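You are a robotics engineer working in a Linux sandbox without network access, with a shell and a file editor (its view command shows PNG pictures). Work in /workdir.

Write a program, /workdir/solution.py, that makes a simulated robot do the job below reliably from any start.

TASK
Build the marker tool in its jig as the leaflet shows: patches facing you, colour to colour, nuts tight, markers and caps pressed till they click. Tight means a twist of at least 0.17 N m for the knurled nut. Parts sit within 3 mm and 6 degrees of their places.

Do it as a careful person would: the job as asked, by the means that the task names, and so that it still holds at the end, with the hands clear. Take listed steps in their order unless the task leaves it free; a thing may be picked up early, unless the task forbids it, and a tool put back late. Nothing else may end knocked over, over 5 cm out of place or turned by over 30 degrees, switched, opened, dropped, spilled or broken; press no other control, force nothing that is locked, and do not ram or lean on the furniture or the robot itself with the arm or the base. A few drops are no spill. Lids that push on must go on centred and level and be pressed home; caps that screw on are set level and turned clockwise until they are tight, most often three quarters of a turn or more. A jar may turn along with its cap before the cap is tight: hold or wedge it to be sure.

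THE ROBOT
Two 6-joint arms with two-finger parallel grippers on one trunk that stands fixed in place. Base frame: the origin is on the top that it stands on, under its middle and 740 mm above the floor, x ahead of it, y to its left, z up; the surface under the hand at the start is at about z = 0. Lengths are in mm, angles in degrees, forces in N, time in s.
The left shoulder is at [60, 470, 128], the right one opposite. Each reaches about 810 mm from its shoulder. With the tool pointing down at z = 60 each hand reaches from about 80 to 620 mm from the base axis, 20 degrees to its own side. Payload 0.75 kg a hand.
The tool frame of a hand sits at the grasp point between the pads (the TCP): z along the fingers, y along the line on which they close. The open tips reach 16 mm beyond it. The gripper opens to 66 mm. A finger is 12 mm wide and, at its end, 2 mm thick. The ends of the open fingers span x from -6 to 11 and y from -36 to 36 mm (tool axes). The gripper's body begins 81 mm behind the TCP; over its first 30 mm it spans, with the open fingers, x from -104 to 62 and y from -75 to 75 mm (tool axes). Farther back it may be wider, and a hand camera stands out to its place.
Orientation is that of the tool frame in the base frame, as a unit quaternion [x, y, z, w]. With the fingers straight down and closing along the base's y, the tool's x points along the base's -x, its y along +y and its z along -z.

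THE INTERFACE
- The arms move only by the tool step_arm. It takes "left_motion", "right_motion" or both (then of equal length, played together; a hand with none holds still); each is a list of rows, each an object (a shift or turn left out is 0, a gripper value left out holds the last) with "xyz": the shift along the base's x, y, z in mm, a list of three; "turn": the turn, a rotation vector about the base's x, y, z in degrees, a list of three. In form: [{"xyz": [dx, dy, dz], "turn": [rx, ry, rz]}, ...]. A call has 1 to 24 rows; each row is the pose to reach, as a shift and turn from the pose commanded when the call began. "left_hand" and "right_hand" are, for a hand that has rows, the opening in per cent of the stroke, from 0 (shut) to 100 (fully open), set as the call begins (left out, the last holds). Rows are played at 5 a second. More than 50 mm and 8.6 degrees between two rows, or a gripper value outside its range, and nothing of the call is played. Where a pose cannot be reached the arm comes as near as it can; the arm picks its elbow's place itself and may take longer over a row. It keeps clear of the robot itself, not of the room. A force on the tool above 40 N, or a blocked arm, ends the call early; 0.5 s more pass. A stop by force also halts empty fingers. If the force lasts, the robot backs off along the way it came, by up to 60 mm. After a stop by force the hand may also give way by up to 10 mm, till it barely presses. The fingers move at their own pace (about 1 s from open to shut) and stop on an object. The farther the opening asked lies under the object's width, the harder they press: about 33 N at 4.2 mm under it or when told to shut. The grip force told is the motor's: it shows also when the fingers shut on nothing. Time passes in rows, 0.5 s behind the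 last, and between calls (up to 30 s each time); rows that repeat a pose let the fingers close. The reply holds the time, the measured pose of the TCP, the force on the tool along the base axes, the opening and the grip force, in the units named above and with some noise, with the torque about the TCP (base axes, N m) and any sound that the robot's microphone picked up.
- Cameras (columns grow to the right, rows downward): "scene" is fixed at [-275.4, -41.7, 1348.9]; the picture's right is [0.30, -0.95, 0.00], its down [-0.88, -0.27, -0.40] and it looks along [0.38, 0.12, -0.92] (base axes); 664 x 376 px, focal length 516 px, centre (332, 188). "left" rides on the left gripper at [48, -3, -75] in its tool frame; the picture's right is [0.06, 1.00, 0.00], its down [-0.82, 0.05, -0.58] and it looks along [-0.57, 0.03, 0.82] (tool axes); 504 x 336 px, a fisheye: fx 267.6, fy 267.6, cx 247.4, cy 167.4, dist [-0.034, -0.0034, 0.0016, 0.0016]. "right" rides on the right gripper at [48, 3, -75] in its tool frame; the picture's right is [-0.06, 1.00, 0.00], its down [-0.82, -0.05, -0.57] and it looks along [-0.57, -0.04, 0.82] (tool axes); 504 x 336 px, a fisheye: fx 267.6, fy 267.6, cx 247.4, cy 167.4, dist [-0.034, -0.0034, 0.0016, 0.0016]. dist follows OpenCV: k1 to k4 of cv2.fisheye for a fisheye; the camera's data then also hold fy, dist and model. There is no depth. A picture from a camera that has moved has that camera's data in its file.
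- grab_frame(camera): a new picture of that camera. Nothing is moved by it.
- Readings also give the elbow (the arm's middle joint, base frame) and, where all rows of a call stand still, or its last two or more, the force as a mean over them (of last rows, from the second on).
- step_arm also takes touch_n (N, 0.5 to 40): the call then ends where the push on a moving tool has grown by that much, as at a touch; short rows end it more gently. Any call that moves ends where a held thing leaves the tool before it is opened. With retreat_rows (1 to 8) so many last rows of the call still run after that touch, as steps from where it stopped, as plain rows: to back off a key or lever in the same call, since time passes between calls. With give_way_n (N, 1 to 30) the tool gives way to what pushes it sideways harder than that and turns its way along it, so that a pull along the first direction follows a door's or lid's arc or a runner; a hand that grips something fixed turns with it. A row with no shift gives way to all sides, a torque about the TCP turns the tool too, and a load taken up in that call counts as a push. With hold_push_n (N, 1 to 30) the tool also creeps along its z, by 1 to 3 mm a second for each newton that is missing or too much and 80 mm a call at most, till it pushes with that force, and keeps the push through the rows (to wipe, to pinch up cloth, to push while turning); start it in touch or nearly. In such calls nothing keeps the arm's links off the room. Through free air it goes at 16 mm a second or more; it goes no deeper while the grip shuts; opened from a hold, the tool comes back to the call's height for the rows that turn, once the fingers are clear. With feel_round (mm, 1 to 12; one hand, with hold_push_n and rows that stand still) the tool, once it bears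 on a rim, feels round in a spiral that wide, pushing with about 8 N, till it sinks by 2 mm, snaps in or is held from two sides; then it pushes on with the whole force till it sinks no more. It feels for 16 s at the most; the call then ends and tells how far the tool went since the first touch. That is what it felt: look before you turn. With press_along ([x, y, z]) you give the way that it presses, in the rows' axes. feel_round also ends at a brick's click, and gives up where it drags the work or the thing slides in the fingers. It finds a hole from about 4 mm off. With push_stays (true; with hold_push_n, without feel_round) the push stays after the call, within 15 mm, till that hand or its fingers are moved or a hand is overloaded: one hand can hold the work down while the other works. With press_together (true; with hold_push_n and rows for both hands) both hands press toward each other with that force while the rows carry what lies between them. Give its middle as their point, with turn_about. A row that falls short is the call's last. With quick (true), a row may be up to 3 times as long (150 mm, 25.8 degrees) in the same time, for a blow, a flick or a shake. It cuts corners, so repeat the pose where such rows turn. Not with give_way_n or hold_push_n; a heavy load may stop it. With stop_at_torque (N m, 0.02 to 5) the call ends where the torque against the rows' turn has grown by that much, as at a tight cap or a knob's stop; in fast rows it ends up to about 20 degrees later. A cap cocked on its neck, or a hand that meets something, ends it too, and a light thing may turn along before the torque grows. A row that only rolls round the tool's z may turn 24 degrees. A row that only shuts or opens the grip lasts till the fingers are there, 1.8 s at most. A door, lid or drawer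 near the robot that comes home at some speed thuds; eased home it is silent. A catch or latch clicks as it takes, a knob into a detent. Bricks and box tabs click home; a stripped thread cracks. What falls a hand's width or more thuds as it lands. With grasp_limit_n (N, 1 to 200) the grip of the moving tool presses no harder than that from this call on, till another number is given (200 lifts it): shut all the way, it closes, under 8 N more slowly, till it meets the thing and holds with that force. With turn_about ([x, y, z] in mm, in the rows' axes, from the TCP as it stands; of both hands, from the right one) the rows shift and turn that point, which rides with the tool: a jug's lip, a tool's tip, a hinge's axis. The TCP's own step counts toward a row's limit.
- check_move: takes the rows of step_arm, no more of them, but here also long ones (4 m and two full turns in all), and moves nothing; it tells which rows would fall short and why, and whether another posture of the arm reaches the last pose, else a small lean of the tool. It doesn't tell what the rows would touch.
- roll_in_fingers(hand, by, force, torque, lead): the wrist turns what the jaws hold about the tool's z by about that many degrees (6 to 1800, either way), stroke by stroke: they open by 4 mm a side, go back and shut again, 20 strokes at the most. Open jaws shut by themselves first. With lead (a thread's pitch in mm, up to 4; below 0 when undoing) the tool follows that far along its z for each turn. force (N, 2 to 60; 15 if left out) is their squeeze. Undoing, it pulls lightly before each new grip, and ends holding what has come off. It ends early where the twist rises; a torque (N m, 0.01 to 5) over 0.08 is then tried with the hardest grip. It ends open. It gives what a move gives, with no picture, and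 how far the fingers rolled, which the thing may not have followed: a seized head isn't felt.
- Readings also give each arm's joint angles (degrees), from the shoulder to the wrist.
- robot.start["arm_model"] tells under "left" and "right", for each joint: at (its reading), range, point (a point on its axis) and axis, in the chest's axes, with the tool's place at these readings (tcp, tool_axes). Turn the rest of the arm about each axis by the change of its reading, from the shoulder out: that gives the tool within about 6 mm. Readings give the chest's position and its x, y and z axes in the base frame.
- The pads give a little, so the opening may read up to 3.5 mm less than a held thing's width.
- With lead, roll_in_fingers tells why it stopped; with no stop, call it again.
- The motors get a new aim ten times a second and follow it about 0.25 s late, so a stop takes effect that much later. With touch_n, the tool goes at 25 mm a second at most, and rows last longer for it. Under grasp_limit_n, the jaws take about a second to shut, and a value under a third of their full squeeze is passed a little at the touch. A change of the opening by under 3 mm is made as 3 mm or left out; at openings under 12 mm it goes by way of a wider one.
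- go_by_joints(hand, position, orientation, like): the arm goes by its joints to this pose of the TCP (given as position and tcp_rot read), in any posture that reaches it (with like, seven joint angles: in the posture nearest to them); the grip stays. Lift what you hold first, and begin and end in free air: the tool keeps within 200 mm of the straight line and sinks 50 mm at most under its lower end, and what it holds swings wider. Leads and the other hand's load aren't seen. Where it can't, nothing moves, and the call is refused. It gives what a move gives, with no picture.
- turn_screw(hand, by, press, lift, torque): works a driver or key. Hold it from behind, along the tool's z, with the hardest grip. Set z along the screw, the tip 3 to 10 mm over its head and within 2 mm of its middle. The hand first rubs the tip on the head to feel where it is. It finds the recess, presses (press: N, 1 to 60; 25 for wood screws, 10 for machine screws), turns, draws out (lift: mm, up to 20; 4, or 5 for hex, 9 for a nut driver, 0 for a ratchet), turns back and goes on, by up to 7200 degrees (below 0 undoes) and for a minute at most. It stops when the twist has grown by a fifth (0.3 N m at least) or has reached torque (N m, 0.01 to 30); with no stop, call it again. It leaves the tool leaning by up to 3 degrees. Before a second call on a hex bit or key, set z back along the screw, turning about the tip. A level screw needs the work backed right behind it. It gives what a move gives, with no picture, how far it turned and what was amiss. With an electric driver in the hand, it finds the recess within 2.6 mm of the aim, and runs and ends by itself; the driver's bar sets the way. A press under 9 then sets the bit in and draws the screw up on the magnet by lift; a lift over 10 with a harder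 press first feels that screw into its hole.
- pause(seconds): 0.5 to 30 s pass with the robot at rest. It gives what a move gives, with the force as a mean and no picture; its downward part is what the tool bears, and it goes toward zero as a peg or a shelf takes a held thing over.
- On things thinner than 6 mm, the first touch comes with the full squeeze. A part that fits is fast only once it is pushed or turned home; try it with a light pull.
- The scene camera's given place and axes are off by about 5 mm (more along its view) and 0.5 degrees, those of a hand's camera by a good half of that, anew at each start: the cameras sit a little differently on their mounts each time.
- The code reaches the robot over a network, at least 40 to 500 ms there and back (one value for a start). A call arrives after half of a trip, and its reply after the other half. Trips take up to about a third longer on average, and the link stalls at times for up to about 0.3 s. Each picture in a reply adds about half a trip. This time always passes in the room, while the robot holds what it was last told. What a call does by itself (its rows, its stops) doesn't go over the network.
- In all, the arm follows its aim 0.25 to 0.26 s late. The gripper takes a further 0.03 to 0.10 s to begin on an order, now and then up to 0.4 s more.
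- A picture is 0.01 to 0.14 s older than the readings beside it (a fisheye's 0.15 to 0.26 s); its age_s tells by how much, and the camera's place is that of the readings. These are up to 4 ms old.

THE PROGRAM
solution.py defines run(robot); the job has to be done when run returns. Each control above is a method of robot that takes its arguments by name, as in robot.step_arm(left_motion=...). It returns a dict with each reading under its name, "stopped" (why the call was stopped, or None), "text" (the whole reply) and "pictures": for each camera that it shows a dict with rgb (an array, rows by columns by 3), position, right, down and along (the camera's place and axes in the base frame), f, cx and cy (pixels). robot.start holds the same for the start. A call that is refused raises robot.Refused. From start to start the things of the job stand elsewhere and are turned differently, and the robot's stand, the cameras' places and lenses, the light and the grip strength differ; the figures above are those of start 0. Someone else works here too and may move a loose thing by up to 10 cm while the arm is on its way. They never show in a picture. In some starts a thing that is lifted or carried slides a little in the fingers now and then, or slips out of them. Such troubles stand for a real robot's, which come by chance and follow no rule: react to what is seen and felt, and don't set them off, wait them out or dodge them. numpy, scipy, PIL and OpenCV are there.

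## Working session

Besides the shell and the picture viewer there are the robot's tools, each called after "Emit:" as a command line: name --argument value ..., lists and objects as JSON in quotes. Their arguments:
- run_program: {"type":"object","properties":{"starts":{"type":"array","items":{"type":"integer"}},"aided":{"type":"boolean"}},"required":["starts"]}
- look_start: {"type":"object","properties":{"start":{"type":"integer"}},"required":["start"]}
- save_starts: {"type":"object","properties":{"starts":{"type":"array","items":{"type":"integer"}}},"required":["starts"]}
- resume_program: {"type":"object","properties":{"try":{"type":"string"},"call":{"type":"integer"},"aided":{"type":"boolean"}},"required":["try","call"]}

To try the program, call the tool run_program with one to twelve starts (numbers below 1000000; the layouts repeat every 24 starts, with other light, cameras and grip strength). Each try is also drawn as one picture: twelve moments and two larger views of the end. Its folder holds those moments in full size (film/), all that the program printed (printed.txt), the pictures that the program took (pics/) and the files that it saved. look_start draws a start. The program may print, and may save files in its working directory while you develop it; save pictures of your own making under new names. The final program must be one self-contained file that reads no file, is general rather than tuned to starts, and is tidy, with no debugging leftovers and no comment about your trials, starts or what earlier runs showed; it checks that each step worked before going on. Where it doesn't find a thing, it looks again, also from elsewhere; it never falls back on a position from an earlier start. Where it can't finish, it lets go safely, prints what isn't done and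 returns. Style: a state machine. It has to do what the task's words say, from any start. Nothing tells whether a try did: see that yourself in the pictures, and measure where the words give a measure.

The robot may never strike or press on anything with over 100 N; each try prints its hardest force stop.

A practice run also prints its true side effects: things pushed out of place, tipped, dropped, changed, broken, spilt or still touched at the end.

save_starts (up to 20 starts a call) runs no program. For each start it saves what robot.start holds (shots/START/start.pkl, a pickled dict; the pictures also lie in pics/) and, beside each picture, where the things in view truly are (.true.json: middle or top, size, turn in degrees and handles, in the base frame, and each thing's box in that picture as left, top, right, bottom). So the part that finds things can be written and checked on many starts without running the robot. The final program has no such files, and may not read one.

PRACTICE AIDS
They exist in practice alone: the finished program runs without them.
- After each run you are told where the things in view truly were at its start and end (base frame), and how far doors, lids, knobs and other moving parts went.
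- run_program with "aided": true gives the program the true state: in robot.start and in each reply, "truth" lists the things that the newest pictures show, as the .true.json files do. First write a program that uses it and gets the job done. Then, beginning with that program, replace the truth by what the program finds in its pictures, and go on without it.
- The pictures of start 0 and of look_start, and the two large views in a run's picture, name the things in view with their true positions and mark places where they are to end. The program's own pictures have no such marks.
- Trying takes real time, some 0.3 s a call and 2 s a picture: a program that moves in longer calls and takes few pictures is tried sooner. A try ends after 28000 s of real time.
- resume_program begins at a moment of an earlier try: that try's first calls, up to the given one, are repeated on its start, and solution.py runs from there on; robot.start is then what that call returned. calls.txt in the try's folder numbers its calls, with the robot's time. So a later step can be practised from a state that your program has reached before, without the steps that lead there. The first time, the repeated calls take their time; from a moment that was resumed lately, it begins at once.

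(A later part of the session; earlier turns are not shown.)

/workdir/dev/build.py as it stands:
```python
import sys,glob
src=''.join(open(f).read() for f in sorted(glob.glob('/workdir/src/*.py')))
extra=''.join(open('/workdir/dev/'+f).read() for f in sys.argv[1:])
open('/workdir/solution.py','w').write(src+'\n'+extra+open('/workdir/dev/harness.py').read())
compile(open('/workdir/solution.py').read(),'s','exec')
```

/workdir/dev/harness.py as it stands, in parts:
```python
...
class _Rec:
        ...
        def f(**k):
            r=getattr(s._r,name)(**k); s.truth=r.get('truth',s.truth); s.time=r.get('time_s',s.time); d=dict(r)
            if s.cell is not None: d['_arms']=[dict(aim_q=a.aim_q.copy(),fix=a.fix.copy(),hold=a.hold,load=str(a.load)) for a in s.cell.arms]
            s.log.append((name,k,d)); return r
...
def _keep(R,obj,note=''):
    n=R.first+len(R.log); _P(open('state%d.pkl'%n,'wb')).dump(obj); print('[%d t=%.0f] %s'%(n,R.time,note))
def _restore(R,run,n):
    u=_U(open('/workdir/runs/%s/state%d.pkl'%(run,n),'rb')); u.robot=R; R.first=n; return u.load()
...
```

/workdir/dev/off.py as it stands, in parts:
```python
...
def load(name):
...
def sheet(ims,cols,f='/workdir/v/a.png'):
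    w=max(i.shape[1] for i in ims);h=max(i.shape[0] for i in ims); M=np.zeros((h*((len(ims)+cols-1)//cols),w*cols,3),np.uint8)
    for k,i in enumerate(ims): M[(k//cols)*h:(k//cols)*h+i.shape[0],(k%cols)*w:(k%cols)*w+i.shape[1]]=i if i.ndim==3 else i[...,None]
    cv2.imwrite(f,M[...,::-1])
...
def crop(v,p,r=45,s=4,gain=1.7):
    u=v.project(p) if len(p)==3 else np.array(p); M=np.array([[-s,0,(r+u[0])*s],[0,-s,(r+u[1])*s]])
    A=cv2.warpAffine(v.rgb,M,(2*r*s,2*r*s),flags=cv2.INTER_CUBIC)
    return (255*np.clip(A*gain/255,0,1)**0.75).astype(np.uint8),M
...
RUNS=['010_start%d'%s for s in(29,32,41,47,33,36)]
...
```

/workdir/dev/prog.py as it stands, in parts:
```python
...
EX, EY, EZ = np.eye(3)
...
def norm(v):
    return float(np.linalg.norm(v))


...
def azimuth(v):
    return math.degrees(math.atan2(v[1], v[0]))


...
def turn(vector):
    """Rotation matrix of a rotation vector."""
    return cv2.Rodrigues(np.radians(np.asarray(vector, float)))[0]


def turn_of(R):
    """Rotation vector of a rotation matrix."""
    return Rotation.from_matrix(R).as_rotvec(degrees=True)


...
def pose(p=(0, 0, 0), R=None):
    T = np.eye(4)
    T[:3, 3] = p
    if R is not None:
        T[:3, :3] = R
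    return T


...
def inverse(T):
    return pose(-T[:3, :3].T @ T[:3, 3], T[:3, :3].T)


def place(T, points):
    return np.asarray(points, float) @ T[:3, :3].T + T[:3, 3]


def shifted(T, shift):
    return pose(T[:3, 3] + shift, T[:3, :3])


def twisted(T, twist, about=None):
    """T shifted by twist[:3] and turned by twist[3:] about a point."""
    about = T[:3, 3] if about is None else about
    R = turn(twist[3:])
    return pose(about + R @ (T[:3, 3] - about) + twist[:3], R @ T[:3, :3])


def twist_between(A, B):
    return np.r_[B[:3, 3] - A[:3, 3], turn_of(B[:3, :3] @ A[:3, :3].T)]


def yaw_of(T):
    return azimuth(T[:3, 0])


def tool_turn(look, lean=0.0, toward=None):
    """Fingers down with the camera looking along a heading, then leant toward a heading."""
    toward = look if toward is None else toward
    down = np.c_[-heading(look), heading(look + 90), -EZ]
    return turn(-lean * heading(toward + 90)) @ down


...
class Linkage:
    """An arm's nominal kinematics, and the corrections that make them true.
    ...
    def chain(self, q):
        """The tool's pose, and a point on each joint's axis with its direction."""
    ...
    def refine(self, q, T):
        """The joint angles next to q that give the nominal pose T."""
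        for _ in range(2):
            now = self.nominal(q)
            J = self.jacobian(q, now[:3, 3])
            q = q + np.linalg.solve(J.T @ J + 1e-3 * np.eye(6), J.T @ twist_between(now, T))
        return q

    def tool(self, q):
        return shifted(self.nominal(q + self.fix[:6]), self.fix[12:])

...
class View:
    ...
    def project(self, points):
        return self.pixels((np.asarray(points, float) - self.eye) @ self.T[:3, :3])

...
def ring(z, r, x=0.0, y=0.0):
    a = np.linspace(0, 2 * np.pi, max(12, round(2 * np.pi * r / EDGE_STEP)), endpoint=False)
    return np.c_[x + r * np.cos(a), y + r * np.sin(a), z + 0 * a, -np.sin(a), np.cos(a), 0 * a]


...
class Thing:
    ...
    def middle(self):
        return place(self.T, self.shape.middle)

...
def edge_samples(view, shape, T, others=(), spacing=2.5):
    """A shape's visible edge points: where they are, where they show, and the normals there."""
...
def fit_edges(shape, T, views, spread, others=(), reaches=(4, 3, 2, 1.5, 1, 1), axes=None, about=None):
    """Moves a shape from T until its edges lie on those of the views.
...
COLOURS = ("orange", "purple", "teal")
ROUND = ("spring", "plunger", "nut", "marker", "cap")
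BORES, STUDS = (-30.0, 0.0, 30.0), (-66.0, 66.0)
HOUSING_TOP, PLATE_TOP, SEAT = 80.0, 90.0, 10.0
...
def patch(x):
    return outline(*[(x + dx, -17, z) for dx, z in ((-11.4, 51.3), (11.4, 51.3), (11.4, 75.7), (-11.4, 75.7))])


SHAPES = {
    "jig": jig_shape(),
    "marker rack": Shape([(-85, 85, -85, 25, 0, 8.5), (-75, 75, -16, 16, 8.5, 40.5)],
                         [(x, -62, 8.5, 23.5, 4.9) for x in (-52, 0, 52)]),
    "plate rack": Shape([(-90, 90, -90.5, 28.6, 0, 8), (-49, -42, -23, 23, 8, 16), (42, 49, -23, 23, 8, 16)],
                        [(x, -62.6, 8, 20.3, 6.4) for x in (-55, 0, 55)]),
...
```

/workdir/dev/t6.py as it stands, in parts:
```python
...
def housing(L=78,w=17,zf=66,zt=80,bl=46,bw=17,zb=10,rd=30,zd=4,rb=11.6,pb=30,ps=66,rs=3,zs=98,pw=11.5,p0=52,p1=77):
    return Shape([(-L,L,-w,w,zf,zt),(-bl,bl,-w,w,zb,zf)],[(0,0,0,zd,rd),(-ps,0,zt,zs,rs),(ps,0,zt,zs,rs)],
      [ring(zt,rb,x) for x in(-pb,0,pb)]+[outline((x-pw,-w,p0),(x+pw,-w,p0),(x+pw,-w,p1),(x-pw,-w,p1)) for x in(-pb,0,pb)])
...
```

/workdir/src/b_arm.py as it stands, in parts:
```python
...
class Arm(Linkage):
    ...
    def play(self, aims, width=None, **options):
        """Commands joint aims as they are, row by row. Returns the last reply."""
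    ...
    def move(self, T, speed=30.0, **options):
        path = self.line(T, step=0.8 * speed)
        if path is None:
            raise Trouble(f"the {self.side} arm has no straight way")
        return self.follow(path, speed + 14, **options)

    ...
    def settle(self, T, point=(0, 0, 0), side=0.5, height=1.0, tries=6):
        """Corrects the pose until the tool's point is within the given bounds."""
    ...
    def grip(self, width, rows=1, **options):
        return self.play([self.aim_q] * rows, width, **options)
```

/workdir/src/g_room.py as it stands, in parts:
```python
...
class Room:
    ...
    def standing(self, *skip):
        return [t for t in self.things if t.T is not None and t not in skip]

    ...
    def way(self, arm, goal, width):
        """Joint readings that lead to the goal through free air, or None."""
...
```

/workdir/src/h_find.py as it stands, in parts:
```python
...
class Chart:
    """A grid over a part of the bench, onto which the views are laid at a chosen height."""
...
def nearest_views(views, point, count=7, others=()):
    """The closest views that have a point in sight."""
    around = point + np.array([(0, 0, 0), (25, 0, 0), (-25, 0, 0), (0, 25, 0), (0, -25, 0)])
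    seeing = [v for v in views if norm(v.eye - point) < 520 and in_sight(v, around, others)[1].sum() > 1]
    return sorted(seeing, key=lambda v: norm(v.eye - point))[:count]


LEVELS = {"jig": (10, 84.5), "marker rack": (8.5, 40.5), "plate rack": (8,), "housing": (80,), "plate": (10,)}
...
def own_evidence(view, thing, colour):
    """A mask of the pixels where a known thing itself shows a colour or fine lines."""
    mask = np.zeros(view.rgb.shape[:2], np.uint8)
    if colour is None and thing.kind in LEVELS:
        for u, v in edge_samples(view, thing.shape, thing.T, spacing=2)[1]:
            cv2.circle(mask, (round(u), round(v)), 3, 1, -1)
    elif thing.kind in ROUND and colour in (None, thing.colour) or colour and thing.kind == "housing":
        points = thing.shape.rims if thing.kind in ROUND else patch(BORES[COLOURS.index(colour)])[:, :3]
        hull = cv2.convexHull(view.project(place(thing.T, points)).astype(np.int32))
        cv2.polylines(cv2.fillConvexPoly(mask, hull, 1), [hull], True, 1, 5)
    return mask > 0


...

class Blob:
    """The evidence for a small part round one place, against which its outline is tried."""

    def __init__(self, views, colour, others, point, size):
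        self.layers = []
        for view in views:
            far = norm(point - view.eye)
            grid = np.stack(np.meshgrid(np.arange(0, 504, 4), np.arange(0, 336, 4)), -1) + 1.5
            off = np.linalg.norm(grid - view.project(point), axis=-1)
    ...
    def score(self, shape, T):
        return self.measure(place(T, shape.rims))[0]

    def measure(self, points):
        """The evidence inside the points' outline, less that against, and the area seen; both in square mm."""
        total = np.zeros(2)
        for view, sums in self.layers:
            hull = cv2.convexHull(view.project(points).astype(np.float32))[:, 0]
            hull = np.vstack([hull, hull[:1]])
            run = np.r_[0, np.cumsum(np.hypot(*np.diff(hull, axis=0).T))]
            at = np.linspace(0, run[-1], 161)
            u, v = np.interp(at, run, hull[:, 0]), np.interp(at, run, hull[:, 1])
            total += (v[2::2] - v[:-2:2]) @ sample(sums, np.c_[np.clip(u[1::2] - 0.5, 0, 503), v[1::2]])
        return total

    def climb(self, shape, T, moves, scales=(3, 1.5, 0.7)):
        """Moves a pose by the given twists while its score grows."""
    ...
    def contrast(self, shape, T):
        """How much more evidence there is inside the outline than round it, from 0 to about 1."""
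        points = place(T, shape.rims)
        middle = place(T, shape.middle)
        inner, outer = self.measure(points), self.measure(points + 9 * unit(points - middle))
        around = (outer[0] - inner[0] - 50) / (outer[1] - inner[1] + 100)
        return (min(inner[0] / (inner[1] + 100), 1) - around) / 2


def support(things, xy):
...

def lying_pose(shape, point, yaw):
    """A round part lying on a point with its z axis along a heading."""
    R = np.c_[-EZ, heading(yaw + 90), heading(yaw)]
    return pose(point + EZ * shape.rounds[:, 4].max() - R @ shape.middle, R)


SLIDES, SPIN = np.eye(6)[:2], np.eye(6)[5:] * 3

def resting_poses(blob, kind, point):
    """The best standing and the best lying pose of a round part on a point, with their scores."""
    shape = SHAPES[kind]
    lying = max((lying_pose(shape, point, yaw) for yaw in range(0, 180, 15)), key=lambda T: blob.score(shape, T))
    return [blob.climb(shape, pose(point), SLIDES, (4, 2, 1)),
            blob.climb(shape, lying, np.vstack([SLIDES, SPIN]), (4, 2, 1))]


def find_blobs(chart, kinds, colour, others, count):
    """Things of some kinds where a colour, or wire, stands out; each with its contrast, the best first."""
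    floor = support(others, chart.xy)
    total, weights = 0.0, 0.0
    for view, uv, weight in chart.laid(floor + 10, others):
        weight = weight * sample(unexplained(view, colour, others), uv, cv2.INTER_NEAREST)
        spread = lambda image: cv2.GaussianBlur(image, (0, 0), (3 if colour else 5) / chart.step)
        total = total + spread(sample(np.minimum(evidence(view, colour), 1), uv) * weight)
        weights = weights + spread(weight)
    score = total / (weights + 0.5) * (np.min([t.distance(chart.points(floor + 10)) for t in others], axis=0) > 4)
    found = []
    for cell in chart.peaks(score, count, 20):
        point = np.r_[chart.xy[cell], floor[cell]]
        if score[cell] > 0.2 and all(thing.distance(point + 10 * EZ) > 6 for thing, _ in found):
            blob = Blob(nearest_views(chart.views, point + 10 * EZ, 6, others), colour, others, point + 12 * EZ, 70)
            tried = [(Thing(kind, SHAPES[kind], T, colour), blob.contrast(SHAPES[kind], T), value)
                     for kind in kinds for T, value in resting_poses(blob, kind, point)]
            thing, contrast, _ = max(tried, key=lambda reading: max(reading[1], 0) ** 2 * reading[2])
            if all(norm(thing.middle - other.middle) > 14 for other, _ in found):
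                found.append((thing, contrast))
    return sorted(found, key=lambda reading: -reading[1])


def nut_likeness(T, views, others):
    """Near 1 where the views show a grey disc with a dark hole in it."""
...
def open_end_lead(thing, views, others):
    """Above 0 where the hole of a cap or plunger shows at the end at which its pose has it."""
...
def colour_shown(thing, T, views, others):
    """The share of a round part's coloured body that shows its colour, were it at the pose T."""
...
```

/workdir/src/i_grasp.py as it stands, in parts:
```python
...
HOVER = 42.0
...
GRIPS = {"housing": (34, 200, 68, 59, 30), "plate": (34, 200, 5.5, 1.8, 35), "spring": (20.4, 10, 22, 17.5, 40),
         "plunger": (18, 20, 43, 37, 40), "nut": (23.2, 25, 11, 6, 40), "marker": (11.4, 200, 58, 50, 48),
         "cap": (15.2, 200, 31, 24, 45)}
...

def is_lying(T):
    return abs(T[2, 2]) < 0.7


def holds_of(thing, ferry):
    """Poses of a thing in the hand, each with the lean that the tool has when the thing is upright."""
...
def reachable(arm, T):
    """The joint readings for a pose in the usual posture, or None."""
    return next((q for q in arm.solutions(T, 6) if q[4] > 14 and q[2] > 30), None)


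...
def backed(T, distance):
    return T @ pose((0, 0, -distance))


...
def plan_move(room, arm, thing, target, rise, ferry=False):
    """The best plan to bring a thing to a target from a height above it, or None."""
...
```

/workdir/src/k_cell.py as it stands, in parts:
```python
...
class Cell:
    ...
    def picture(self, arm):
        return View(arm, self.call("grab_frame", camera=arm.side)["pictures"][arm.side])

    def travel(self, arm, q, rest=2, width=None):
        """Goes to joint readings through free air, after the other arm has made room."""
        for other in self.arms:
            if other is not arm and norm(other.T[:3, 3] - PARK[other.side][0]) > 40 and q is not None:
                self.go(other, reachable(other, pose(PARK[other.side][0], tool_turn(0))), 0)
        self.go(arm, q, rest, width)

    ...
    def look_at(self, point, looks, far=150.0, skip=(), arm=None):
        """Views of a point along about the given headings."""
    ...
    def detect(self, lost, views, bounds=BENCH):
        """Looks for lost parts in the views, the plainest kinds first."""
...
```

Emit:
run_program --starts '[43]' --aided true

```text
start 43: the program ran to its end; ended at 65 s after 43 calls; force stops 0; side effects: none; picture: runs/011_start43/film.png
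truly, at the start (base frame, mm): tool housing middle [368.0, 206.0, 49.0], turned -38.0 degrees; retaining plate middle [312.0, 497.0, 21.0], turned -88.0 degrees; coil spring middle [193.0, 495.0, 10.0], turned 87.0 degrees; orange plunger middle [157.0, 275.0, 25.0], turned 104.0 degrees; coil spring middle [417.0, 457.0, 15.0], turned 174.0 degrees; purple plunger middle [372.0, 315.0, 25.0], turned -138.0 degrees; coil spring middle [492.0, 497.0, 15.0], turned -133.0 degrees; teal plunger middle [182.0, 417.0, 25.0], turned 27.0 degrees; orange marker middle [418.0, -76.0, 69.0], turned 74.0 degrees; orange marker cap middle [372.0, 76.0, 8.0], turned -20.0 degrees; purple marker middle [404.0, -126.0, 69.0], turned 74.0 degrees; purple marker cap middle [107.0, 155.0, 8.0], turned -159.0 degrees; teal marker middle [433.0, -26.0, 69.0], turned 74.0 degrees; teal marker cap middle [165.0, 100.0, 8.0], turned -32.0 degrees; knurled nut middle [229.0, -99.0, 8.0], turned 116.0 degrees; knurled nut middle [247.0, -46.0, 8.0], turned -99.0 degrees
truly, at the end (base frame, mm): tool housing middle [368.0, 206.0, 49.0], turned -38.0 degrees; retaining plate middle [312.0, 497.0, 21.0], turned -88.0 degrees; coil spring middle [193.0, 495.0, 10.0], turned 87.0 degrees; orange plunger middle [157.0, 275.0, 25.0], turned 104.0 degrees; coil spring middle [417.0, 457.0, 15.0], turned 174.0 degrees; purple plunger middle [372.0, 315.0, 25.0], turned -138.0 degrees; coil spring middle [492.0, 497.0, 15.0], turned -133.0 degrees; teal plunger middle [182.0, 417.0, 25.0], turned 27.0 degrees; orange marker middle [418.0, -76.0, 69.0], turned 74.0 degrees; orange marker cap middle [372.0, 76.0, 8.0], turned -20.0 degrees; purple marker middle [404.0, -126.0, 69.0], turned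 74.0 degrees; purple marker cap middle [107.0, 155.0, 8.0], turned -159.0 degrees; teal marker middle [433.0, -26.0, 69.0], turned 74.0 degrees; teal marker cap middle [165.0, 100.0, 8.0], turned -32.0 degrees; knurled nut middle [229.0, -99.0, 8.0], turned 116.0 degrees; knurled nut middle [247.0, -46.0, 8.0], turned -99.0 degrees
644 466 [ 8 16 21 19 25 18 10 32 41 41 18 41 20 31 25 21 17 18 15 29] [0.08 0.07 0.06 0.02 0.03 0.02]
943 742 [18 31 32 24 44 28 28 42 61 56 25 75 26 42 45 29 28 35 30 43] [0.11 0.11 0.11 0.03 0.04 0.04]
pole (array([  0.,   0., 450.]), 0, np.False_)
foot (array([ 60., 470.,  75.]), 0, np.False_)
foot (array([  60., -470.,   75.]), 0, np.False_)
jig (array([275., 215.,  42.]), -90, np.False_)
other kit (array([ 456., -437.,  130.]), 0, np.False_)
leaflet (array([671., 216.,  94.]), 0, np.False_)
marker rack (array([395., -67.,  20.]), -106, np.False_)
plate rack (array([286., 496.,  10.]), -87, np.False_)
housing (array([374., 207.,  49.]), -38, np.False_)
plate (array([317., 497.,  21.]), 92, np.False_)
nut (array([234., -98.,  10.]), 0, np.False_)
nut (array([253., -47.,  10.]), 0, np.False_)
spring (array([496., 498.,  15.]), 0, np.False_)
spring (array([423., 459.,  10.]), 0, np.True_)
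spring (array([388., 226.,  10.]), 0, np.True_)
orange plunger (array([163., 275.,  26.]), 0, np.False_)
purple plunger (array([377., 316.,  26.]), 0, np.False_)
teal plunger (array([170., 100.,  11.]), 0, np.True_)
orange marker (array([424., -76.,  70.]), -106, np.False_)
purple marker (array([ 409., -126.,   70.]), -106, np.False_)
teal marker (array([438., -26.,  70.]), -106, np.False_)
orange cap (array([377.,  77.,   8.]), 0, np.True_)
purple cap (array([112., 155.,   8.]), 0, np.True_)
teal cap None
[43 t=65] surveyed
real 76 s cpu 38 s
```

```bash
cd /workdir; cat >> dev/off.py <<'E'
import pickle as _pk
class _U(_pk.Unpickler):
    def persistent_load(s,k):
        return None if k=='robot' else {} if k=='cache' else SHAPES[k[6:]] if k.startswith('shape:') else getattr(prog,k[6:])
def state(run,n): return _U(open('/workdir/runs/%s/state%d.pkl'%(run,n),'rb')).load()
def log(run): return pickle.load(open(f'/workdir/runs/{run}/log.pkl','rb'))
E
cat > dev/t20.py <<'E'
from off import *
c=state('011_start43',43)
ims=[]
for p in [(187,417,25),(198,495,10),(423,458,15),(388,226,10),(170,100,8)]:
    p=np.array(p,float); vs=nearest_views(c.views,p,6)
    print(p,[(c.views.index(v),round(norm(v.eye-p))) for v in vs])
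    ims+=[crop(v,p,36,3)[0] for v in vs]+[np.zeros((216,216,3),np.uint8)]*(6-len(vs))
sheet(ims,6)
E
cd dev; python3 t20.py
```

```text
[187. 417.  25.] [(8, 235), (6, 289), (0, 298), (5, 312), (4, 368), (10, 375)]
[198. 495.  10.] [(6, 309), (5, 329), (7, 341), (0, 355), (4, 371), (11, 396)]
[423. 458.  15.] [(7, 259), (4, 283), (5, 299), (11, 328), (6, 342), (2, 427)]
[388. 226.  10.] [(3, 282), (10, 290), (5, 349), (0, 350), (2, 354), (7, 357)]
[170. 100.   8.] [(14, 277), (1, 283), (9, 292), (3, 315), (2, 323), (15, 371)]
```

View /workdir/v/a.png

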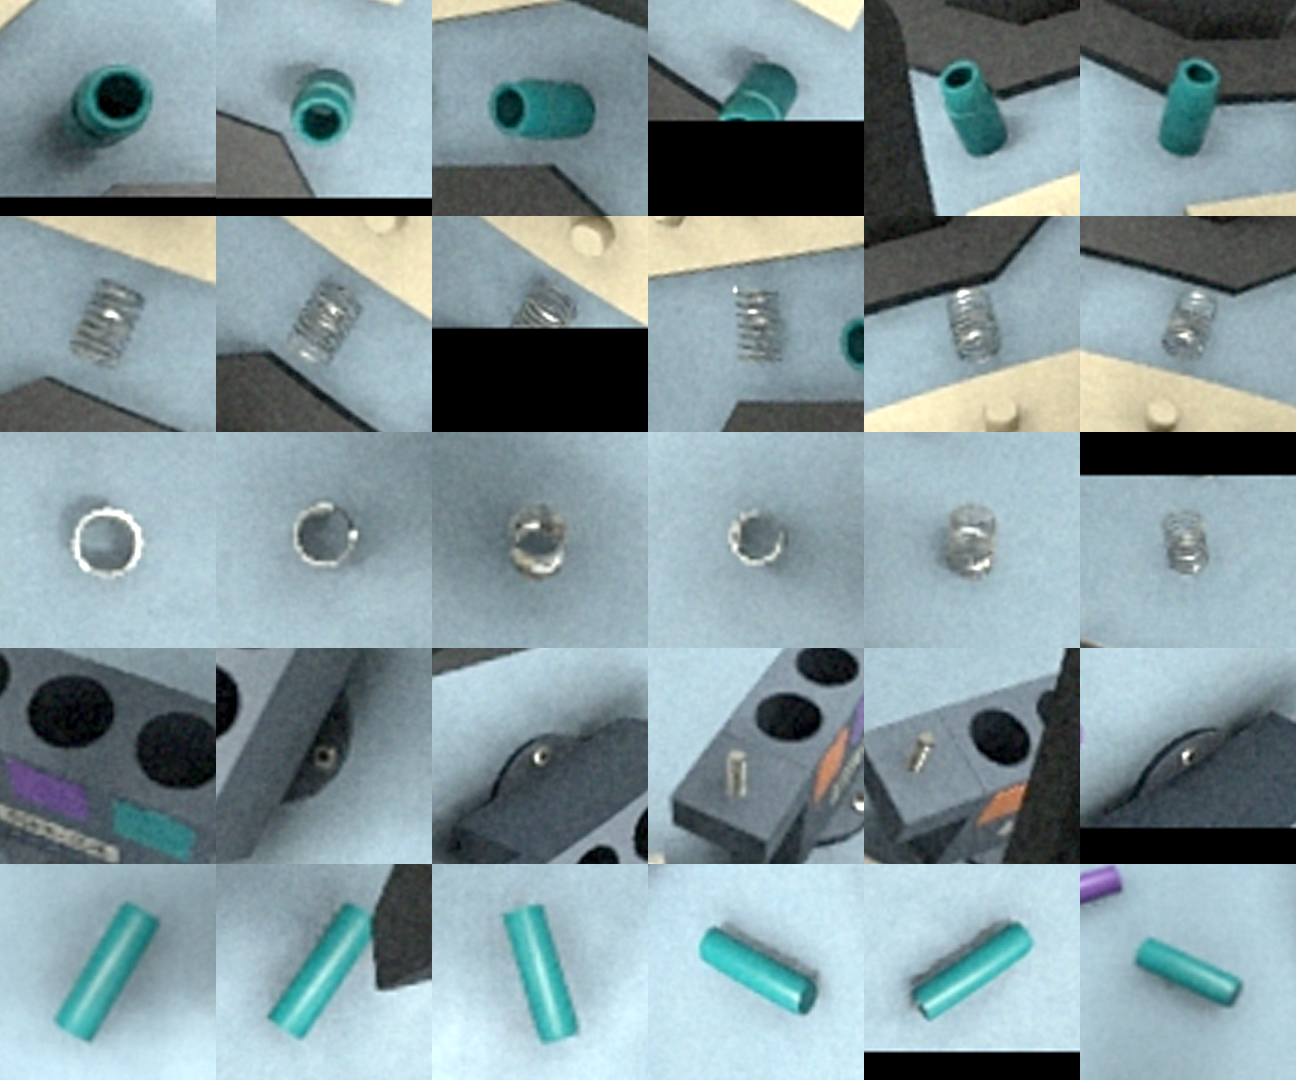

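```bash
cd /workdir/dev; cat > t20.py <<'E'
from off import *
c=state('011_start43',43)
for p in c.parts:
    if p.kind in('plunger','cap','spring'): p.T=None
O=c.room.standing(); ch=Chart(c.views,step=3)
for col in('teal',None):
    t=time.time()
    for th,s in find_blobs(ch,('cap','plunger') if col else ('spring',),col,O,5 if col else 10): print(th,th.middle,is_lying(th.T),round(s,2))
    print(time.time()-t)
for p,col,kinds in(((187,417,0),'teal',('cap','plunger')),((170,100,0),'teal',('cap','plunger')),((198,495,0),None,('spring',)),((423,458,0),None,('spring',))):
    p=np.array(p,float); blob=Blob(nearest_views(c.views,p+10*EZ,6,O),col,O,p+12*EZ,70)
    for k in kinds:
        for T,v in resting_poses(blob,k,p): print(k,place(T,SHAPES[k].middle),is_lying(T),round(v),round(blob.contrast(SHAPES[k],T),2))
print(c.left.cast,c.right.cast)
E
python3 t20.py
```

```text
teal plunger [170.   100.    10.95] True 0.98
teal plunger [187.01 417.    26.  ] False 0.91
4.308060884475708
spring [496. 498.  15.] False 0.66
spring [384.  229.   10.2] True 0.62
spring [423.  459.   10.2] True 0.6
spring [121.  158.   10.2] True 0.58
spring [178.   96.   10.2] True 0.55
spring [199.  495.   10.2] True 0.54
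spring [368.   79.   10.2] True 0.52
5.087430715560913
cap [188.  419.   24.4] False 4010 0.38
cap [174.  421.    7.6] True 2358 0.52
plunger [187.01 417.    26.  ] False 5635 0.91
plunger [176.   421.    10.95] True 2888 0.61
cap [173.   99.   24.4] False 1269 0.32
cap [170.  100.    7.6] True 6700 0.77
plunger [173.01  99.    26.  ] False 1690 0.33
plunger [170.   100.    10.95] True 6270 0.98
spring [204. 494.  15.] False 2010 0.44
spring [198.  495.   10.2] True 2690 0.52
spring [421. 458.  15.] False 1919 0.55
spring [424.  460.   10.2] True 1817 0.59
[ 0.01 -0.09] [-0.01 -0.08]
```

```bash
cd /workdir; python3 - <<'E'
import re
s=open('src/h_find.py').read()
s=s.replace('''    if colour is None and thing.kind in LEVELS:
        for u, v in edge_samples(view, thing.shape, thing.T, spacing=2)[1]:
            cv2.circle(mask, (round(u), round(v)), 3, 1, -1)
    elif thing.kind in ROUND and colour in (None, thing.colour) or colour and thing.kind == "housing":
        points = thing.shape.rims if thing.kind in ROUND else patch(BORES[COLOURS.index(colour)])[:, :3]
        hull = cv2.convexHull(view.project(place(thing.T, points)).astype(np.int32))
        cv2.polylines(cv2.fillConvexPoly(mask, hull, 1), [hull], True, 1, 5)
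''','''    if thing.kind == "housing" or thing.kind in ROUND and colour in (None, thing.colour):
        points = patch(BORES[COLOURS.index(colour)])[:, :3] if colour and thing.kind == "housing" else thing.shape.rims
        hull = cv2.convexHull(view.project(place(thing.T, points)).astype(np.int32))
        cv2.polylines(cv2.fillConvexPoly(mask, hull, 1), [hull], True, 1, 5)
    elif colour is None:
        for u, v in edge_samples(view, thing.shape, thing.T, spacing=2)[1]:
            cv2.circle(mask, (round(u), round(v)), 3, 1, -1)
''')
a=s.index('def resting_poses'); b=s.index('def find_blobs')
s=s[:a]+'''def refit(thing, views, others, slack=3.0):
    """A resting part's pose as the views show it, and how sure it is that it is there (above 0.4: it is)."""
    shape, lying = thing.shape, is_lying(thing.T)
    if thing.kind == "spring":
        blob = Blob(views, None, others, thing.middle, 45)
        T, _ = blob.climb(shape, thing.T, np.vstack([SLIDES, SPIN]) if lying else SLIDES, (2, 1, 0.4))
        return T, blob.contrast(shape, T)
    tilt = 4.0 if lying else 0.5
    T, share = fit_edges(shape, thing.T, views, (slack, slack, 1.5, tilt, tilt, slack), others, (6, 4, 3, 2, 1.5, 1, 1))
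    if thing.kind == "nut":
        return T, min(share * 1.3, nut_likeness(T, views, others))
    return T, min(share * 1.3, colour_shown(thing, T, views, others) if thing.colour else 1)


def best_reading(views, kinds, colour, others, point):
    """The part, standing or lying, that best explains the views round a point, and how sure that is."""
    blob, tried = Blob(views, colour, others, point + 12 * EZ, 70), []
    for kind in kinds:
        shape = SHAPES[kind]
        lying = [lying_pose(shape, point, yaw) for yaw in range(0, 180 if len(shape.rounds) == 1 else 360, 15)]
        for T, moves in ((pose(point), SLIDES), (max(lying, key=lambda T: blob.score(shape, T)), [*SLIDES, *SPIN])):
            T, score = blob.climb(shape, T, np.array(moves), (4, 2, 1))
            tried.append([Thing(kind, shape, T, colour), blob.contrast(shape, T), score])
    most = max(score for _, _, score in tried)
    for reading in tried:
        if colour and reading[1] > 0.4 and reading[2] > 0.6 * most:
            reading[0].T, reading[1] = refit(reading[0], views, others)
        elif colour:
            reading[1] = 0.0
    return max(tried, key=lambda reading: max(reading[1], 0) * reading[2])[:2]


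'''+s[b:]
a=s.index('            blob = Blob(nearest_views(chart.views, point + 10'); b=s.index('            if all(norm(thing.middle - other.middle)')
s=s[:a]+'''            thing, contrast = best_reading(nearest_views(chart.views, point + 10 * EZ, 6, others), kinds, colour, others, point)
'''+s[b:]
s=s.replace('''        return self.measure(place(T, shape.rims))[0]
''','''        hollow = self.measure(place(T, BORE_RINGS), True) if shape.clear else (0, 0)
        return self.measure(place(T, shape.rims))[0] - hollow[0]
''').replace('''    def measure(self, points):
        """The evidence inside the points' outline, less that against, and the area seen; both in square mm."""
        total = np.zeros(2)
        for view, sums in self.layers:
            hull = cv2.convexHull(view.project(points).astype(np.float32))[:, 0]
''','''    def measure(self, points, through=False):
        """The evidence inside the points' outline (or through two rings), less that against, and the area seen."""
        total = np.zeros(2)
        for view, sums in self.layers:
            uv = view.project(points).astype(np.float32)
            if through:
                area, uv = cv2.intersectConvexConvex(*map(cv2.convexHull, uv))
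                if area < 4:
                    continue
            hull = cv2.convexHull(uv)[:, 0]
''').replace('''        around = (outer[0] - inner[0] - 50) / (outer[1] - inner[1] + 100)
''','''        around = (outer[0] - inner[0] - 50) / (outer[1] - inner[1] + 100)
        if shape.clear:
            inner -= self.measure(place(T, BORE_RINGS), True)
''').replace('''class Blob:''','''BORE_RINGS = np.array([ring(z, 8)[::3, :3] for z in (0, 30)])


class Blob:''')
s=s.replace('''def lying_pose(''','''def is_lying(T):
    return abs(T[2, 2]) < 0.7


def lying_pose(''')
open('src/h_find.py','w').write(s)
s=open('src/i_grasp.py').read()
s=s.replace('''def is_lying(T):
    return abs(T[2, 2]) < 0.7


''','')
open('src/i_grasp.py','w').write(s)
E
cd dev; cat > t20.py <<'E'
from off import *
c=state('011_start43',43)
t=time.time(); c.detect(c.parts,c.views); print(time.time()-t)
for t in c.parts: print(t,None if t.T is None else (t.middle.round(0),round(yaw_of(t.T)),is_lying(t.T)))
for p in c.parts:
    if p.kind in('spring',): p.T=None
O=c.room.standing(); ch=Chart(c.views,step=3)
for th,s in find_blobs(ch,('spring',),None,O,10): print(th,th.middle,is_lying(th.T),round(s,2))
E
python3 t20.py;  python3 t15.py 0 & python3 t15.py 1 >/tmp/o1; wait; cat /tmp/o1
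```

```text
29.336986780166626
housing (array([374., 207.,  49.]), -38, np.False_)
plate (array([317., 497.,  21.]), 92, np.False_)
nut (array([234., -98.,  10.]), 0, np.False_)
nut (array([253., -47.,  10.]), 0, np.False_)
spring (array([496., 498.,  15.]), 0, np.False_)
spring (array([423., 459.,  10.]), 0, np.True_)
spring (array([199., 495.,  10.]), 0, np.True_)
orange plunger (array([162., 275.,  26.]), 0, np.False_)
purple plunger (array([377., 316.,  26.]), 0, np.False_)
teal plunger (array([187., 417.,  25.]), 0, np.False_)
orange marker (array([424., -76.,  70.]), -106, np.False_)
purple marker (array([ 409., -126.,   70.]), -106, np.False_)
teal marker (array([438., -26.,  70.]), -106, np.False_)
orange cap (array([377.,  76.,   9.]), 159, np.True_)
purple cap (array([112., 155.,   9.]), -159, np.True_)
teal cap (array([170., 100.,   8.]), 146, np.True_)
spring [496. 498.  15.] False 0.67
spring [423.  459.   10.2] True 0.6
spring [199.  495.   10.2] True 0.54
spring [186. 429.  15.] False 0.33
spring [108.  372.   10.2] True 0.26
spring [108.  636.   10.2] True 0.26
spring [234.  639.   10.2] True 0.24
010_start29 [0. 9.] [251.35 -30.42   5.92] 0.6s
   nuts  | 0.94 nut ok 0.6 | 0.93 nut ok 2.3 | 0.00 nut XX 479,495  plunger | 0.00 nut XX 366,317  plunger 4.0s
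   orange  | 0.99 cap ok 1.2 | 0.89 plu ok 0.7 4.6s
   purple  | 0.98 cap ok 0.6 | 0.85 plu ok 0.6 6.0s
   teal  | 0.99 cap ok 1.1 | 0.78 plu ok 0.7 5.5s
   None  | 0.69 spr XX 292,424  | 0.67 spr ok 0.9 | 0.58 spr ok 0.7 | 0.54 spr ok 2.6 | 0.45 spr XX 172,495  | 0.34 spr XX 193,264  7.6s
010_start41 [-6.  18.4] [257.39   0.1    4.75] 0.6s
   nuts  | 0.95 nut ok 2.3 | 0.93 nut ok 2.8 | 0.00 nut XX 447,436  plunger | 0.00 nut XX 192,369  plunger 3.1s
   orange  | 0.95 cap ok 1.3 | 0.81 plu ok 1.5 5.0s
   purple  | 0.99 cap ok 0.9 | 0.74 plu ok 2.1 4.9s
   teal  | 0.98 cap ok 0.7 | 0.75 plu ok 1.7 4.4s
   None  | 0.72 spr ok 1.7 | 0.66 spr ok 0.9 | 0.61 spr ok 4.8 POSE | 0.29 spr XX 70,638  | 0.27 spr XX 248,638  | 0.27 spr XX 455,638  4.9s
010_start33 [10.3 -8. ] [239.81 -33.4    4.94] 0.5s
   nuts  | 0.95 nut ok 1.7 | 0.93 nut ok 2.0 | 0.33 nut XX 473,392 l spring | 0.00 nut XX 533,438  plunger 3.1s
   orange  | 0.97 cap ok 2.4 | 0.87 plu ok 1.3 4.8s
   purple  | 0.95 cap ok 0.5 | 0.75 plu ok 2.0 5.7s
   teal  | 0.99 cap ok 0.7 | 0.70 plu ok 1.6 4.9s
   None  | 0.65 spr ok 2.4 | 0.63 spr ok 2.5 | 0.62 spr ok 0.7 | 0.45 spr XX 378,432  | 0.42 spr XX 365,441  | 0.36 spr XX 582,590  5.3s
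010_start32 [ 13.1 -12. ] [257.16  -0.29   5.59] 0.5s
   nuts  | 0.95 nut ok 1.5 | 0.94 nut ok 1.6 | 0.00 nut XX 410,361  plunger 3.9s
   orange  | 0.98 cap ok 0.3 | 0.90 plu ok 0.8 5.5s
   purple  | 0.88 cap ok 0.6 | 0.77 plu ok 0.7 5.1s
   teal  | 0.97 cap ok 1.7 | 0.79 plu ok 1.4 5.6s
   None  | 0.69 spr ok 1.1 | 0.65 spr ok 0.7 | 0.62 spr ok 0.1 | 0.37 spr XX 240,525  | 0.25 spr XX 439,592  | 0.24 spr XX 470,591  7.4s
010_start47 [ -1. -16.] [253.1   21.     5.92] 0.6s
   nuts  | 0.95 nut ok 2.1 | 0.93 nut ok 1.3 | 0.00 nut XX 428,296  plunger | 0.00 nut XX 382,67  plunger 3.2s
   orange  | 0.98 cap ok 1.0 | 0.85 plu ok 2.0 5.8s
   purple  | 0.99 cap ok 0.3 | 0.82 plu ok 1.0 3.7s
   teal  | 0.82 plu ok 1.3 | 0.76 cap ok 0.8 4.8s
   None  | 0.61 spr ok 2.0 | 0.59 spr ok 0.9 | 0.59 spr ok 0.6 | 0.40 spr XX 64,-167 rled nut | 0.23 spr XX 151,414  | 0.23 spr XX 167,470  5.9s
010_start36 [ 4.7 -6. ] [248.3   16.76   5.65] 0.7s
   nuts  | 0.94 nut ok 1.1 | 0.94 nut ok 1.4 | 0.00 nut XX 375,275  plunger | 0.00 nut XX 418,9  plunger 3.4s
   orange  | 0.97 cap ok 0.6 | 0.89 plu ok 1.3 5.7s
   purple  | 0.87 cap ok 1.1 | 0.82 plu ok 2.6 5.4s
   teal  | 0.97 cap ok 0.8 | 0.77 plu ok 3.7 5.1s
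   None  | 0.69 spr ok 1.7 | 0.63 spr ok 1.3 | 0.51 spr ok 1.6 | 0.46 spr XX 277,447  | 0.38 spr XX 580,593  | 0.34 spr XX 445,588  5.6s
```

```bash
cd /workdir/dev; cat > t21.py <<'E'
from off import *
D=log('011_start43'); print(D['log'][0][2]['text']); print(D['log'][0][2].keys())
L=Linkage('left'); X=[];Y=[]
for i,(n,k,r) in enumerate(D['log'][:-1]):
    if n=='step_arm' and 'left_motion' in k:
        q=np.delete(np.array(r['left_joint angles'],float),2); T=pose(r['left_position'],Rotation.from_quat(r['left_tcp_rot']).as_matrix()); q=L.refine(q,T)
        aim=D['log'][i+1][2]['_arms'][0]['aim_q']
        _,P,A=L.chain(q); F=np.array(r.get('left_mean force',r['left_force'])); M=np.array(r['left_ft_torque'])
        tau=np.cross(A,T[:3,3]-P)@F/1000+A@M
        X.append(aim-q);Y.append(tau); print(aim-q,tau,F)
X,Y=np.array(X),np.array(Y); print((X*Y).sum(0)/(X*X).sum(0))
E
python3 t21.py
```

```text
time_s: 1.3
left_position: [250.8, 335.7, 342.1]
left_tcp_rot: [0.0, 1.0, 0.002, -0.002]
left_force: [-1.4, 0.2, -2.1]
left_ft_torque: [-0.1, -0.16, 0.03]
left_width: 66.0
left_grip_force: 0.0
left_joint angles: [35.2, -19.5, 0.0, 87.8, 0.0, 112.1, 35.2]
left_elbow: [24.0, 494.9, 430.9]
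right_position: [301.4, -470.5, 260.8]
right_tcp_rot: [-0.001, 1.0, -0.001, 0.003]
right_force: [7.4, 0.4, 4.5]
right_ft_torque: [-0.1, -0.21, -0.01]
right_width: 66.0
right_grip_force: 0.1
right_joint angles: [0.0, -22.1, 0.0, 106.0, -0.1, 95.9, -0.2]
right_elbow: [1.9, -469.8, 427.9]
right joints allow a turn about the tool's z of: [170.0, -170.0]
chest position: [0.0, -0.1, 127.8]
chest axes: [[1.0, 0.0, 0.0], [0.0, 1.0, 0.0], [0.0, 0.0, 1.0]]
dict_keys(['stopped', 'text', 'time_s', 'left_position', 'left_tcp_rot', 'left_force', 'left_ft_torque', 'left_width', 'left_grip_force', 'left_joint angles', 'left_elbow', 'right_position', 'right_tcp_rot', 'right_force', 'right_ft_torque', 'right_width', 'right_grip_force', 'right_joint angles', 'right_elbow', "right joints allow a turn about the tool's z of", 'chest position', 'chest axes', 'truth', 'pictures', '_arms'])
[ 0.03  0.92  0.28  0.26 -0.36 -0.21] [-0.19 -0.77 -0.87 -0.07  0.47  0.03] [0.83 0.56 4.44]
[-0.06  0.5  -0.72  0.35  0.42 -0.17] [ 0.48  0.34  2.82 -0.26  1.51 -0.03] [-4.82  9.07 -3.83]
[-0.77 -0.88  0.1   0.68 -0.05 -0.55] [-0.32  0.08 -2.61  0.32 -1.36 -0.03] [ 5.78 -6.17  3.43]
[-0.28  0.41 -1.32  0.74  0.19 -0.05] [ 1.07  0.8   3.41 -0.37  2.37 -0.06] [-8.11  6.73 -2.38]
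[-0.75 -1.68  0.63  1.09 -0.85 -0.99] [-0.06 -0.15 -3.23  0.18 -1.91  0.03] [9.92 0.22 3.05]
[ 0.45  0.49 -0.75 -0.02  0.29 -0.11] [ 0.14  0.17  2.91 -0.47  1.26  0.04] [-9.9   0.94 -4.52]
[ 0.78 -0.91  0.48 -0.24  0.01  0.24] [-0.25  0.21 -2.52 -0.03 -1.77 -0.01] [ 8.81 -0.23  1.91]
[ 0.14  0.49 -1.07  0.17  0.6  -0.06] [ 0.63  0.32  2.73 -0.21  1.3   0.04] [-10.45  -1.81  -3.53]
[ 1.02 -0.42  0.14 -0.36 -0.71  0.52] [-0.22 -0.07 -2.46 -0.16 -1.04  0.02] [ 6.7  -0.39  4.3 ]
[ 0.16 -0.06 -0.02 -0.8  -1.65  0.12] [-0.86  0.63  3.13  0.25  2.04  0.06] [-2.1  8.2 -2.7]
[-0.24 -0.08 -0.16 -0.34 -1.55 -0.36] [-0.95  0.69  3.31  0.39  2.15  0.05] [-0.3   9.06 -2.94]
[-0.49 -1.74  0.67  0.25 -1.23 -0.26] [ 0.38  0.11 -3.04 -0.01 -2.22  0.01] [ 8.45 -6.12  1.43]
[-0.24 -2.    1.46 -0.06 -1.86  0.06] [ 0.61 -0.1  -2.75  0.01 -1.89 -0.04] [ 8.31 -0.97  2.92]
[ 0.26 -0.9  -0.54 -0.26  0.08  0.72] [ 0.14  1.22  1.04  0.05 -0.56 -0.02] [ 1.7 -0.5 -5.2]
[-0.15 -0.08 -3.02 -0.08  0.33 -0.02]
```

```bash
cd /workdir/dev; cat > t21.py <<'E'
from off import *
from scipy.optimize import least_squares
for run in ['011_start43']+RUNS[:3]+['009_start19']:
  D=log(run)
  for side in('left','right'):
    L=Linkage(side); P=lambda r:pose(r[side+'_position'],Rotation.from_quat(r[side+'_tcp_rot']).as_matrix())
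    Q=lambda r:L.refine(np.delete(np.array(r[side+'_joint angles'],float),2),P(r))
    aim=P(D['start']); q0=Q(D['start']); rec=[]; way=np.zeros(6)
    for n,k,r in D['log']:
        if n=='step_arm' and side+'_motion' in k:
            if r['stopped'] or 'out of reach' in r['text']: break
            rows=[twisted(aim,np.r_[w['xyz'],w['turn']]) for w in k[side+'_motion']]
            q=Q(r); qq=[q0]
            for T in rows: qq.append(L.refine(L.refine(qq[-1],T),T))
            far=np.zeros(6)
            for a in qq[::-1]:
                d=qq[-1]-a; far=np.where((far==0)&(np.abs(d)>2.5),np.sign(d),far)
            aim=rows[-1]; q0=qq[-1]
            if len(rows)>2 and np.allclose(rows[-1],rows[-2]): rec.append((aim,q,far))
    def res(x):
        out=[]
        for aim,q,far in rec:
            A=shifted(aim,x[:3])@pose((0,0,0),turn(x[3:6])); out.append((L.refine(q,A)-q-far*x[6:12])*(far!=0))
        return np.array(out)
    s=least_squares(lambda x:res(x).ravel(),np.zeros(12),loss='soft_l1',f_scale=0.1)
    print(run,side,len(rec),s.x,res(s.x).std(0),'start',D['start'][side+'_position'],turn_of(P(D['start'])[:3,:3].T@tool_turn(0)))
    if run.startswith('011') and side=='left': print(res(s.x))
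E
python3 t21.py
```

```text
011_start43 left 12 [ 0.05  0.25  0.36  0.28 -0.41 -0.2   0.29  0.57  0.51  0.16  0.34 -0.02] [0.26 0.34 0.3  0.19 0.25 0.2 ] start [250.8, 335.7, 342.0] [ 0.23 -0.23  0.  ]
[[-0.33 -0.03 -0.03  0.12 -0.35 -0.06]
 [-0.28 -0.41  0.05 -0.02 -0.3   0.08]
 [-0.33 -0.62 -0.3   0.    0.01 -0.12]
 [-0.   -0.3  -0.8   0.05  0.41  0.54]
 [-0.19 -0.98 -0.16  0.57 -0.17 -0.15]
 [ 0.06 -0.4  -0.03 -0.13 -0.42  0.02]
 [ 0.34 -0.65  0.07 -0.01 -0.    0.31]
 [ 0.33 -0.4  -0.28  0.1  -0.16  0.  ]
 [ 0.06 -0.01 -0.35  0.27 -0.44 -0.01]
 [-0.5  -0.42 -0.09 -0.1  -0.52 -0.27]
 [-0.14 -0.91 -0.29 -0.07 -0.    0.04]
 [ 0.16 -1.15  0.51 -0.12 -0.    0.  ]]
011_start43 right 8 [ 1.46  2.03  1.82  0.17 -1.11  0.02  0.18  0.32  0.67  0.23  0.01  0.21] [0.05 0.51 0.49 0.08 0.3  0.23] start [395.9, -470.1, 204.3] [-0.11 -0.57  0.34]
010_start29 left 11 [-0.45  0.08  3.64  0.4  -0.85 -0.06  0.14  1.09  0.38  0.22  0.41  0.15] [0.15 0.53 0.2  0.12 0.21 0.07] start [353.2, 343.1, 276.4] [ 0.23 -0.46 -0.11]
010_start29 right 10 [-0.24 -0.31  7.6  -1.17 -0.81 -0.    0.1   0.63  0.57  0.17  0.53  0.2 ] [0.1  0.61 0.37 0.08 0.37 0.23] start [288.8, -27.9, 246.6] [-0.57 -0.34  0.11]
010_start32 left 11 [-1.36  0.89  3.15  0.44 -1.   -0.18  0.17  1.05  0.79  0.1   0.28 -0.17] [0.35 0.52 0.29 0.23 0.28 0.36] start [342.2, 340.9, 314.1] [ 0.34 -0.46  0.  ]
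010_start32 right 9 [ 0.38 -0.07  7.12 -1.15 -0.74  0.26  0.06  0.84  0.55  0.27  0.49 -0.07] [0.13 0.44 0.51 0.12 0.36 0.13] start [350.1, -58.2, 246.7] [-0.57 -0.34  0.  ]
010_start41 left 11 [-0.94  0.55  3.39 -0.11 -0.95  0.03  0.09  1.    0.21  0.14  0.25  0.05] [0.2  0.47 0.38 0.05 0.29 0.24] start [374.8, 446.2, 307.7] [ 0.11 -0.57  0.  ]
010_start41 right 9 [ 2.42  2.2   1.13  0.04 -0.93  0.03  0.09  0.82  0.6   0.22 -0.28  0.14] [0.16 0.25 0.57 0.09 0.34 0.23] start [395.9, -469.9, 204.6] [-0.11 -0.57  0.23]
009_start19 left 23 [-1.07 -0.14  4.01  0.32 -0.76  0.07  0.21  0.19  0.43  0.16  0.36  0.19] [0.11 0.62 0.2  0.05 0.24 0.16] start [379.8, 422.9, 248.8] [ 0.23 -0.46  0.  ]
009_start19 right 19 [ 1.26 -0.44  3.91  0.07 -0.8   0.24  0.14  0.1   0.19  0.28  0.33  0.22] [0.1  0.52 0.24 0.18 0.24 0.22] start [395.8, -470.0, 204.4] [-0.11 -0.57  0.34]
```

```bash
cd /workdir; cat > src/l_hands.py <<'E'


# ------------------------------------------------------------------ handling

class Lost(Trouble):
    """A part is not where it was thought to be."""


class Hand:
    """One arm taking one part and bringing it somewhere, by a plan."""

    def __init__(self, cell, part, plan):
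        self.cell, self.room, self.part, self.plan, self.arm = cell, cell.room, part, plan, plan.arm
        self.goal, self.views = plan.target, []

    def pick(self):
        arm, part, plan = self.arm, self.part, self.plan
        width, squeeze, _, _, lift = GRIPS[part.kind]
        spin = inverse(part.T) @ plan.source
        grasp = lambda: part.T @ spin @ inverse(plan.hold)
        self.cell.travel(arm, reachable(arm, backed(grasp(), HOVER)), width=plan.opening)
        views = []
        for distance in (20, 0):
            views.append(self.cell.picture(arm))
            T, sure = refit(part, views, self.room.standing(part))
            print("  pick", part, twist_between(part.T, T), round(sure, 2))  # DEV
            if sure < 0.4:
                raise Lost(f"the {part} is not where it was")
            part.T = T
            arm.move(backed(grasp(), distance), 14, rest=2)
        arm.settle(grasp(), side=0.9, height=0.9, tries=4)
        hold = inverse(arm.T) @ part.T @ spin
        arm.grip(0, 6, grasp_limit_n=squeeze)
        print("  grip", arm.width, twist_between(plan.hold, hold))  # DEV
        if not width - 5 < arm.width < width + 2.5:
            raise Lost(f"the {part} is not between the fingers")
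        arm.load, arm.hold = part, shifted(hold, -place(hold, self.held_point)[1] * EY)
        arm.move(shifted(arm.T, lift * EZ), 12, rest=2)
        self.look()

    @property
    def held_point(self):
        return EZ * GRIPS[self.part.kind][2]

    def look(self):
        """Takes a picture, and from it how the part sits in the fingers."""
        arm, part = self.arm, self.part
        view = self.cell.picture(arm)
        if not part.shape.clear:
            fits = [fit_edges(part.shape, shifted(view.tool @ arm.hold, -slid * EZ), [view], (1.5, 0.5, 1.5, 1, 3, 1),
                              reaches=(8, 5, 3, 2, 1.5, 1, 1), axes=view.tool[:3, :3], about=self.held_point)
                    for slid in (0, 5, 10)]
            T, share = max(fits, key=lambda fit: fit[1] + 0.05 * (fit is fits[0]))
            print("  hold", twist_between(arm.hold, inverse(view.tool) @ T), np.round([f[1] for f in fits], 2), arm.width)  # DEV
            if share > 0.25:
                arm.hold = inverse(view.tool) @ T
        return view

    def tool_at(self, above):
        """The tool's pose with the part at a height above its goal."""
        return shifted(self.goal, above * EZ) @ inverse(self.arm.hold)

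    @property
    def part_pose(self):
        return self.arm.T @ self.arm.hold

    @property
    def height(self):
        return self.part_pose[2, 3] - self.goal[2, 3]

    def carry(self, rise):
        self.cell.travel(self.arm, reachable(self.arm, self.tool_at(rise)))

    def align(self, entry, anchor, tip=(0, 0, 0)):
        """Brings the part to just above where it enters, measuring it against the anchor on the way."""
        arm, planned = self.arm, self.goal
        for above, side in ((entry + 11, 2.0), (entry + 4, 0.7)):
            arm.move(self.tool_at(above), 14, rest=2)
            arm.settle(self.tool_at(above), place(arm.hold, tip), side, 2.0, 3)
            view = self.look()
            T, share = fit_edges(anchor.shape, anchor.T, [view], (0.7, 0.7, 0.5, 0.1, 0.1, 0.2), self.room.standing(anchor))
            if share > 0.3:
                self.goal = T @ inverse(anchor.T) @ planned
            print("  anchor", twist_between(planned, self.goal), round(share, 2))  # DEV
        ok = arm.settle(self.tool_at(entry + 3), place(arm.hold, tip), 0.4, 1.5)
        print("  aligned", ok, place(self.part_pose, tip) - place(self.goal, tip), turn_of(self.part_pose[:3, :3] @ self.goal[:3, :3].T))  # DEV

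    def sink(self, above, speed=4.0):
        """Lowers the part toward a height above its goal. Returns the height that it gets to."""
        reply = self.arm.move(self.tool_at(above), speed, free=False)
        print("  sink", above, twist_between(self.goal, self.part_pose), self.arm.force, reply["stopped"], reply.get("sound"))  # DEV
        return self.height

    def release(self):
        arm = self.arm
        arm.play([arm.q + (arm.aim_q - arm.q).clip(*arm.lag)] * 2)
        self.part.T, arm.load = self.part_pose, None
        arm.grip(self.plan.release, 4, grasp_limit_n=200)
        arm.move(backed(arm.T, HOVER), 12, rest=2)
E
cat > dev/x1.py <<'E'
_LIMIT=500
def run(robot):
    c=_restore(robot,'011_start43',43); robot.cell=c
    c.detect(c.parts,c.views); room=c.room
    P=lambda k,col=None:[p for p in c.parts if p.kind==k and p.colour==col]
    for p in P('spring')+[P('cap',col)[0] for col in COLOURS]:
        a=azimuth(p.axis) if p.kind=='cap' else azimuth(p.middle-c.left.shoulder)
        vs=c.look_at(p.middle,(a,a+180) if p.kind=='cap' else (a-50,a+50),skip=[p]); print(p,len(vs),open_end_lead(p,vs,room.standing(p)) if p.kind=='cap' else '')
    _keep(robot,c,'looked')
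    goal=c.jig.T@pose((0,0,SEAT)); plan=plan_move(room,c.left,c.housing,goal,90)
    h=Hand(c,c.housing,plan); print(plan.cost,plan.opening,plan.release,plan.hold)
    h.pick(); h.carry(90); h.align(10,c.jig,(0,0,65)); h.sink(3); h.sink(-3); h.release()
    v=c.picture(c.left); T,s=refit(c.housing,[v],room.standing(c.housing)); print(twist_between(goal,T),s); c.housing.T=T
    _keep(robot,c,'housing')
E
python3 dev/build.py x1.py
```

```text
(no output)
```

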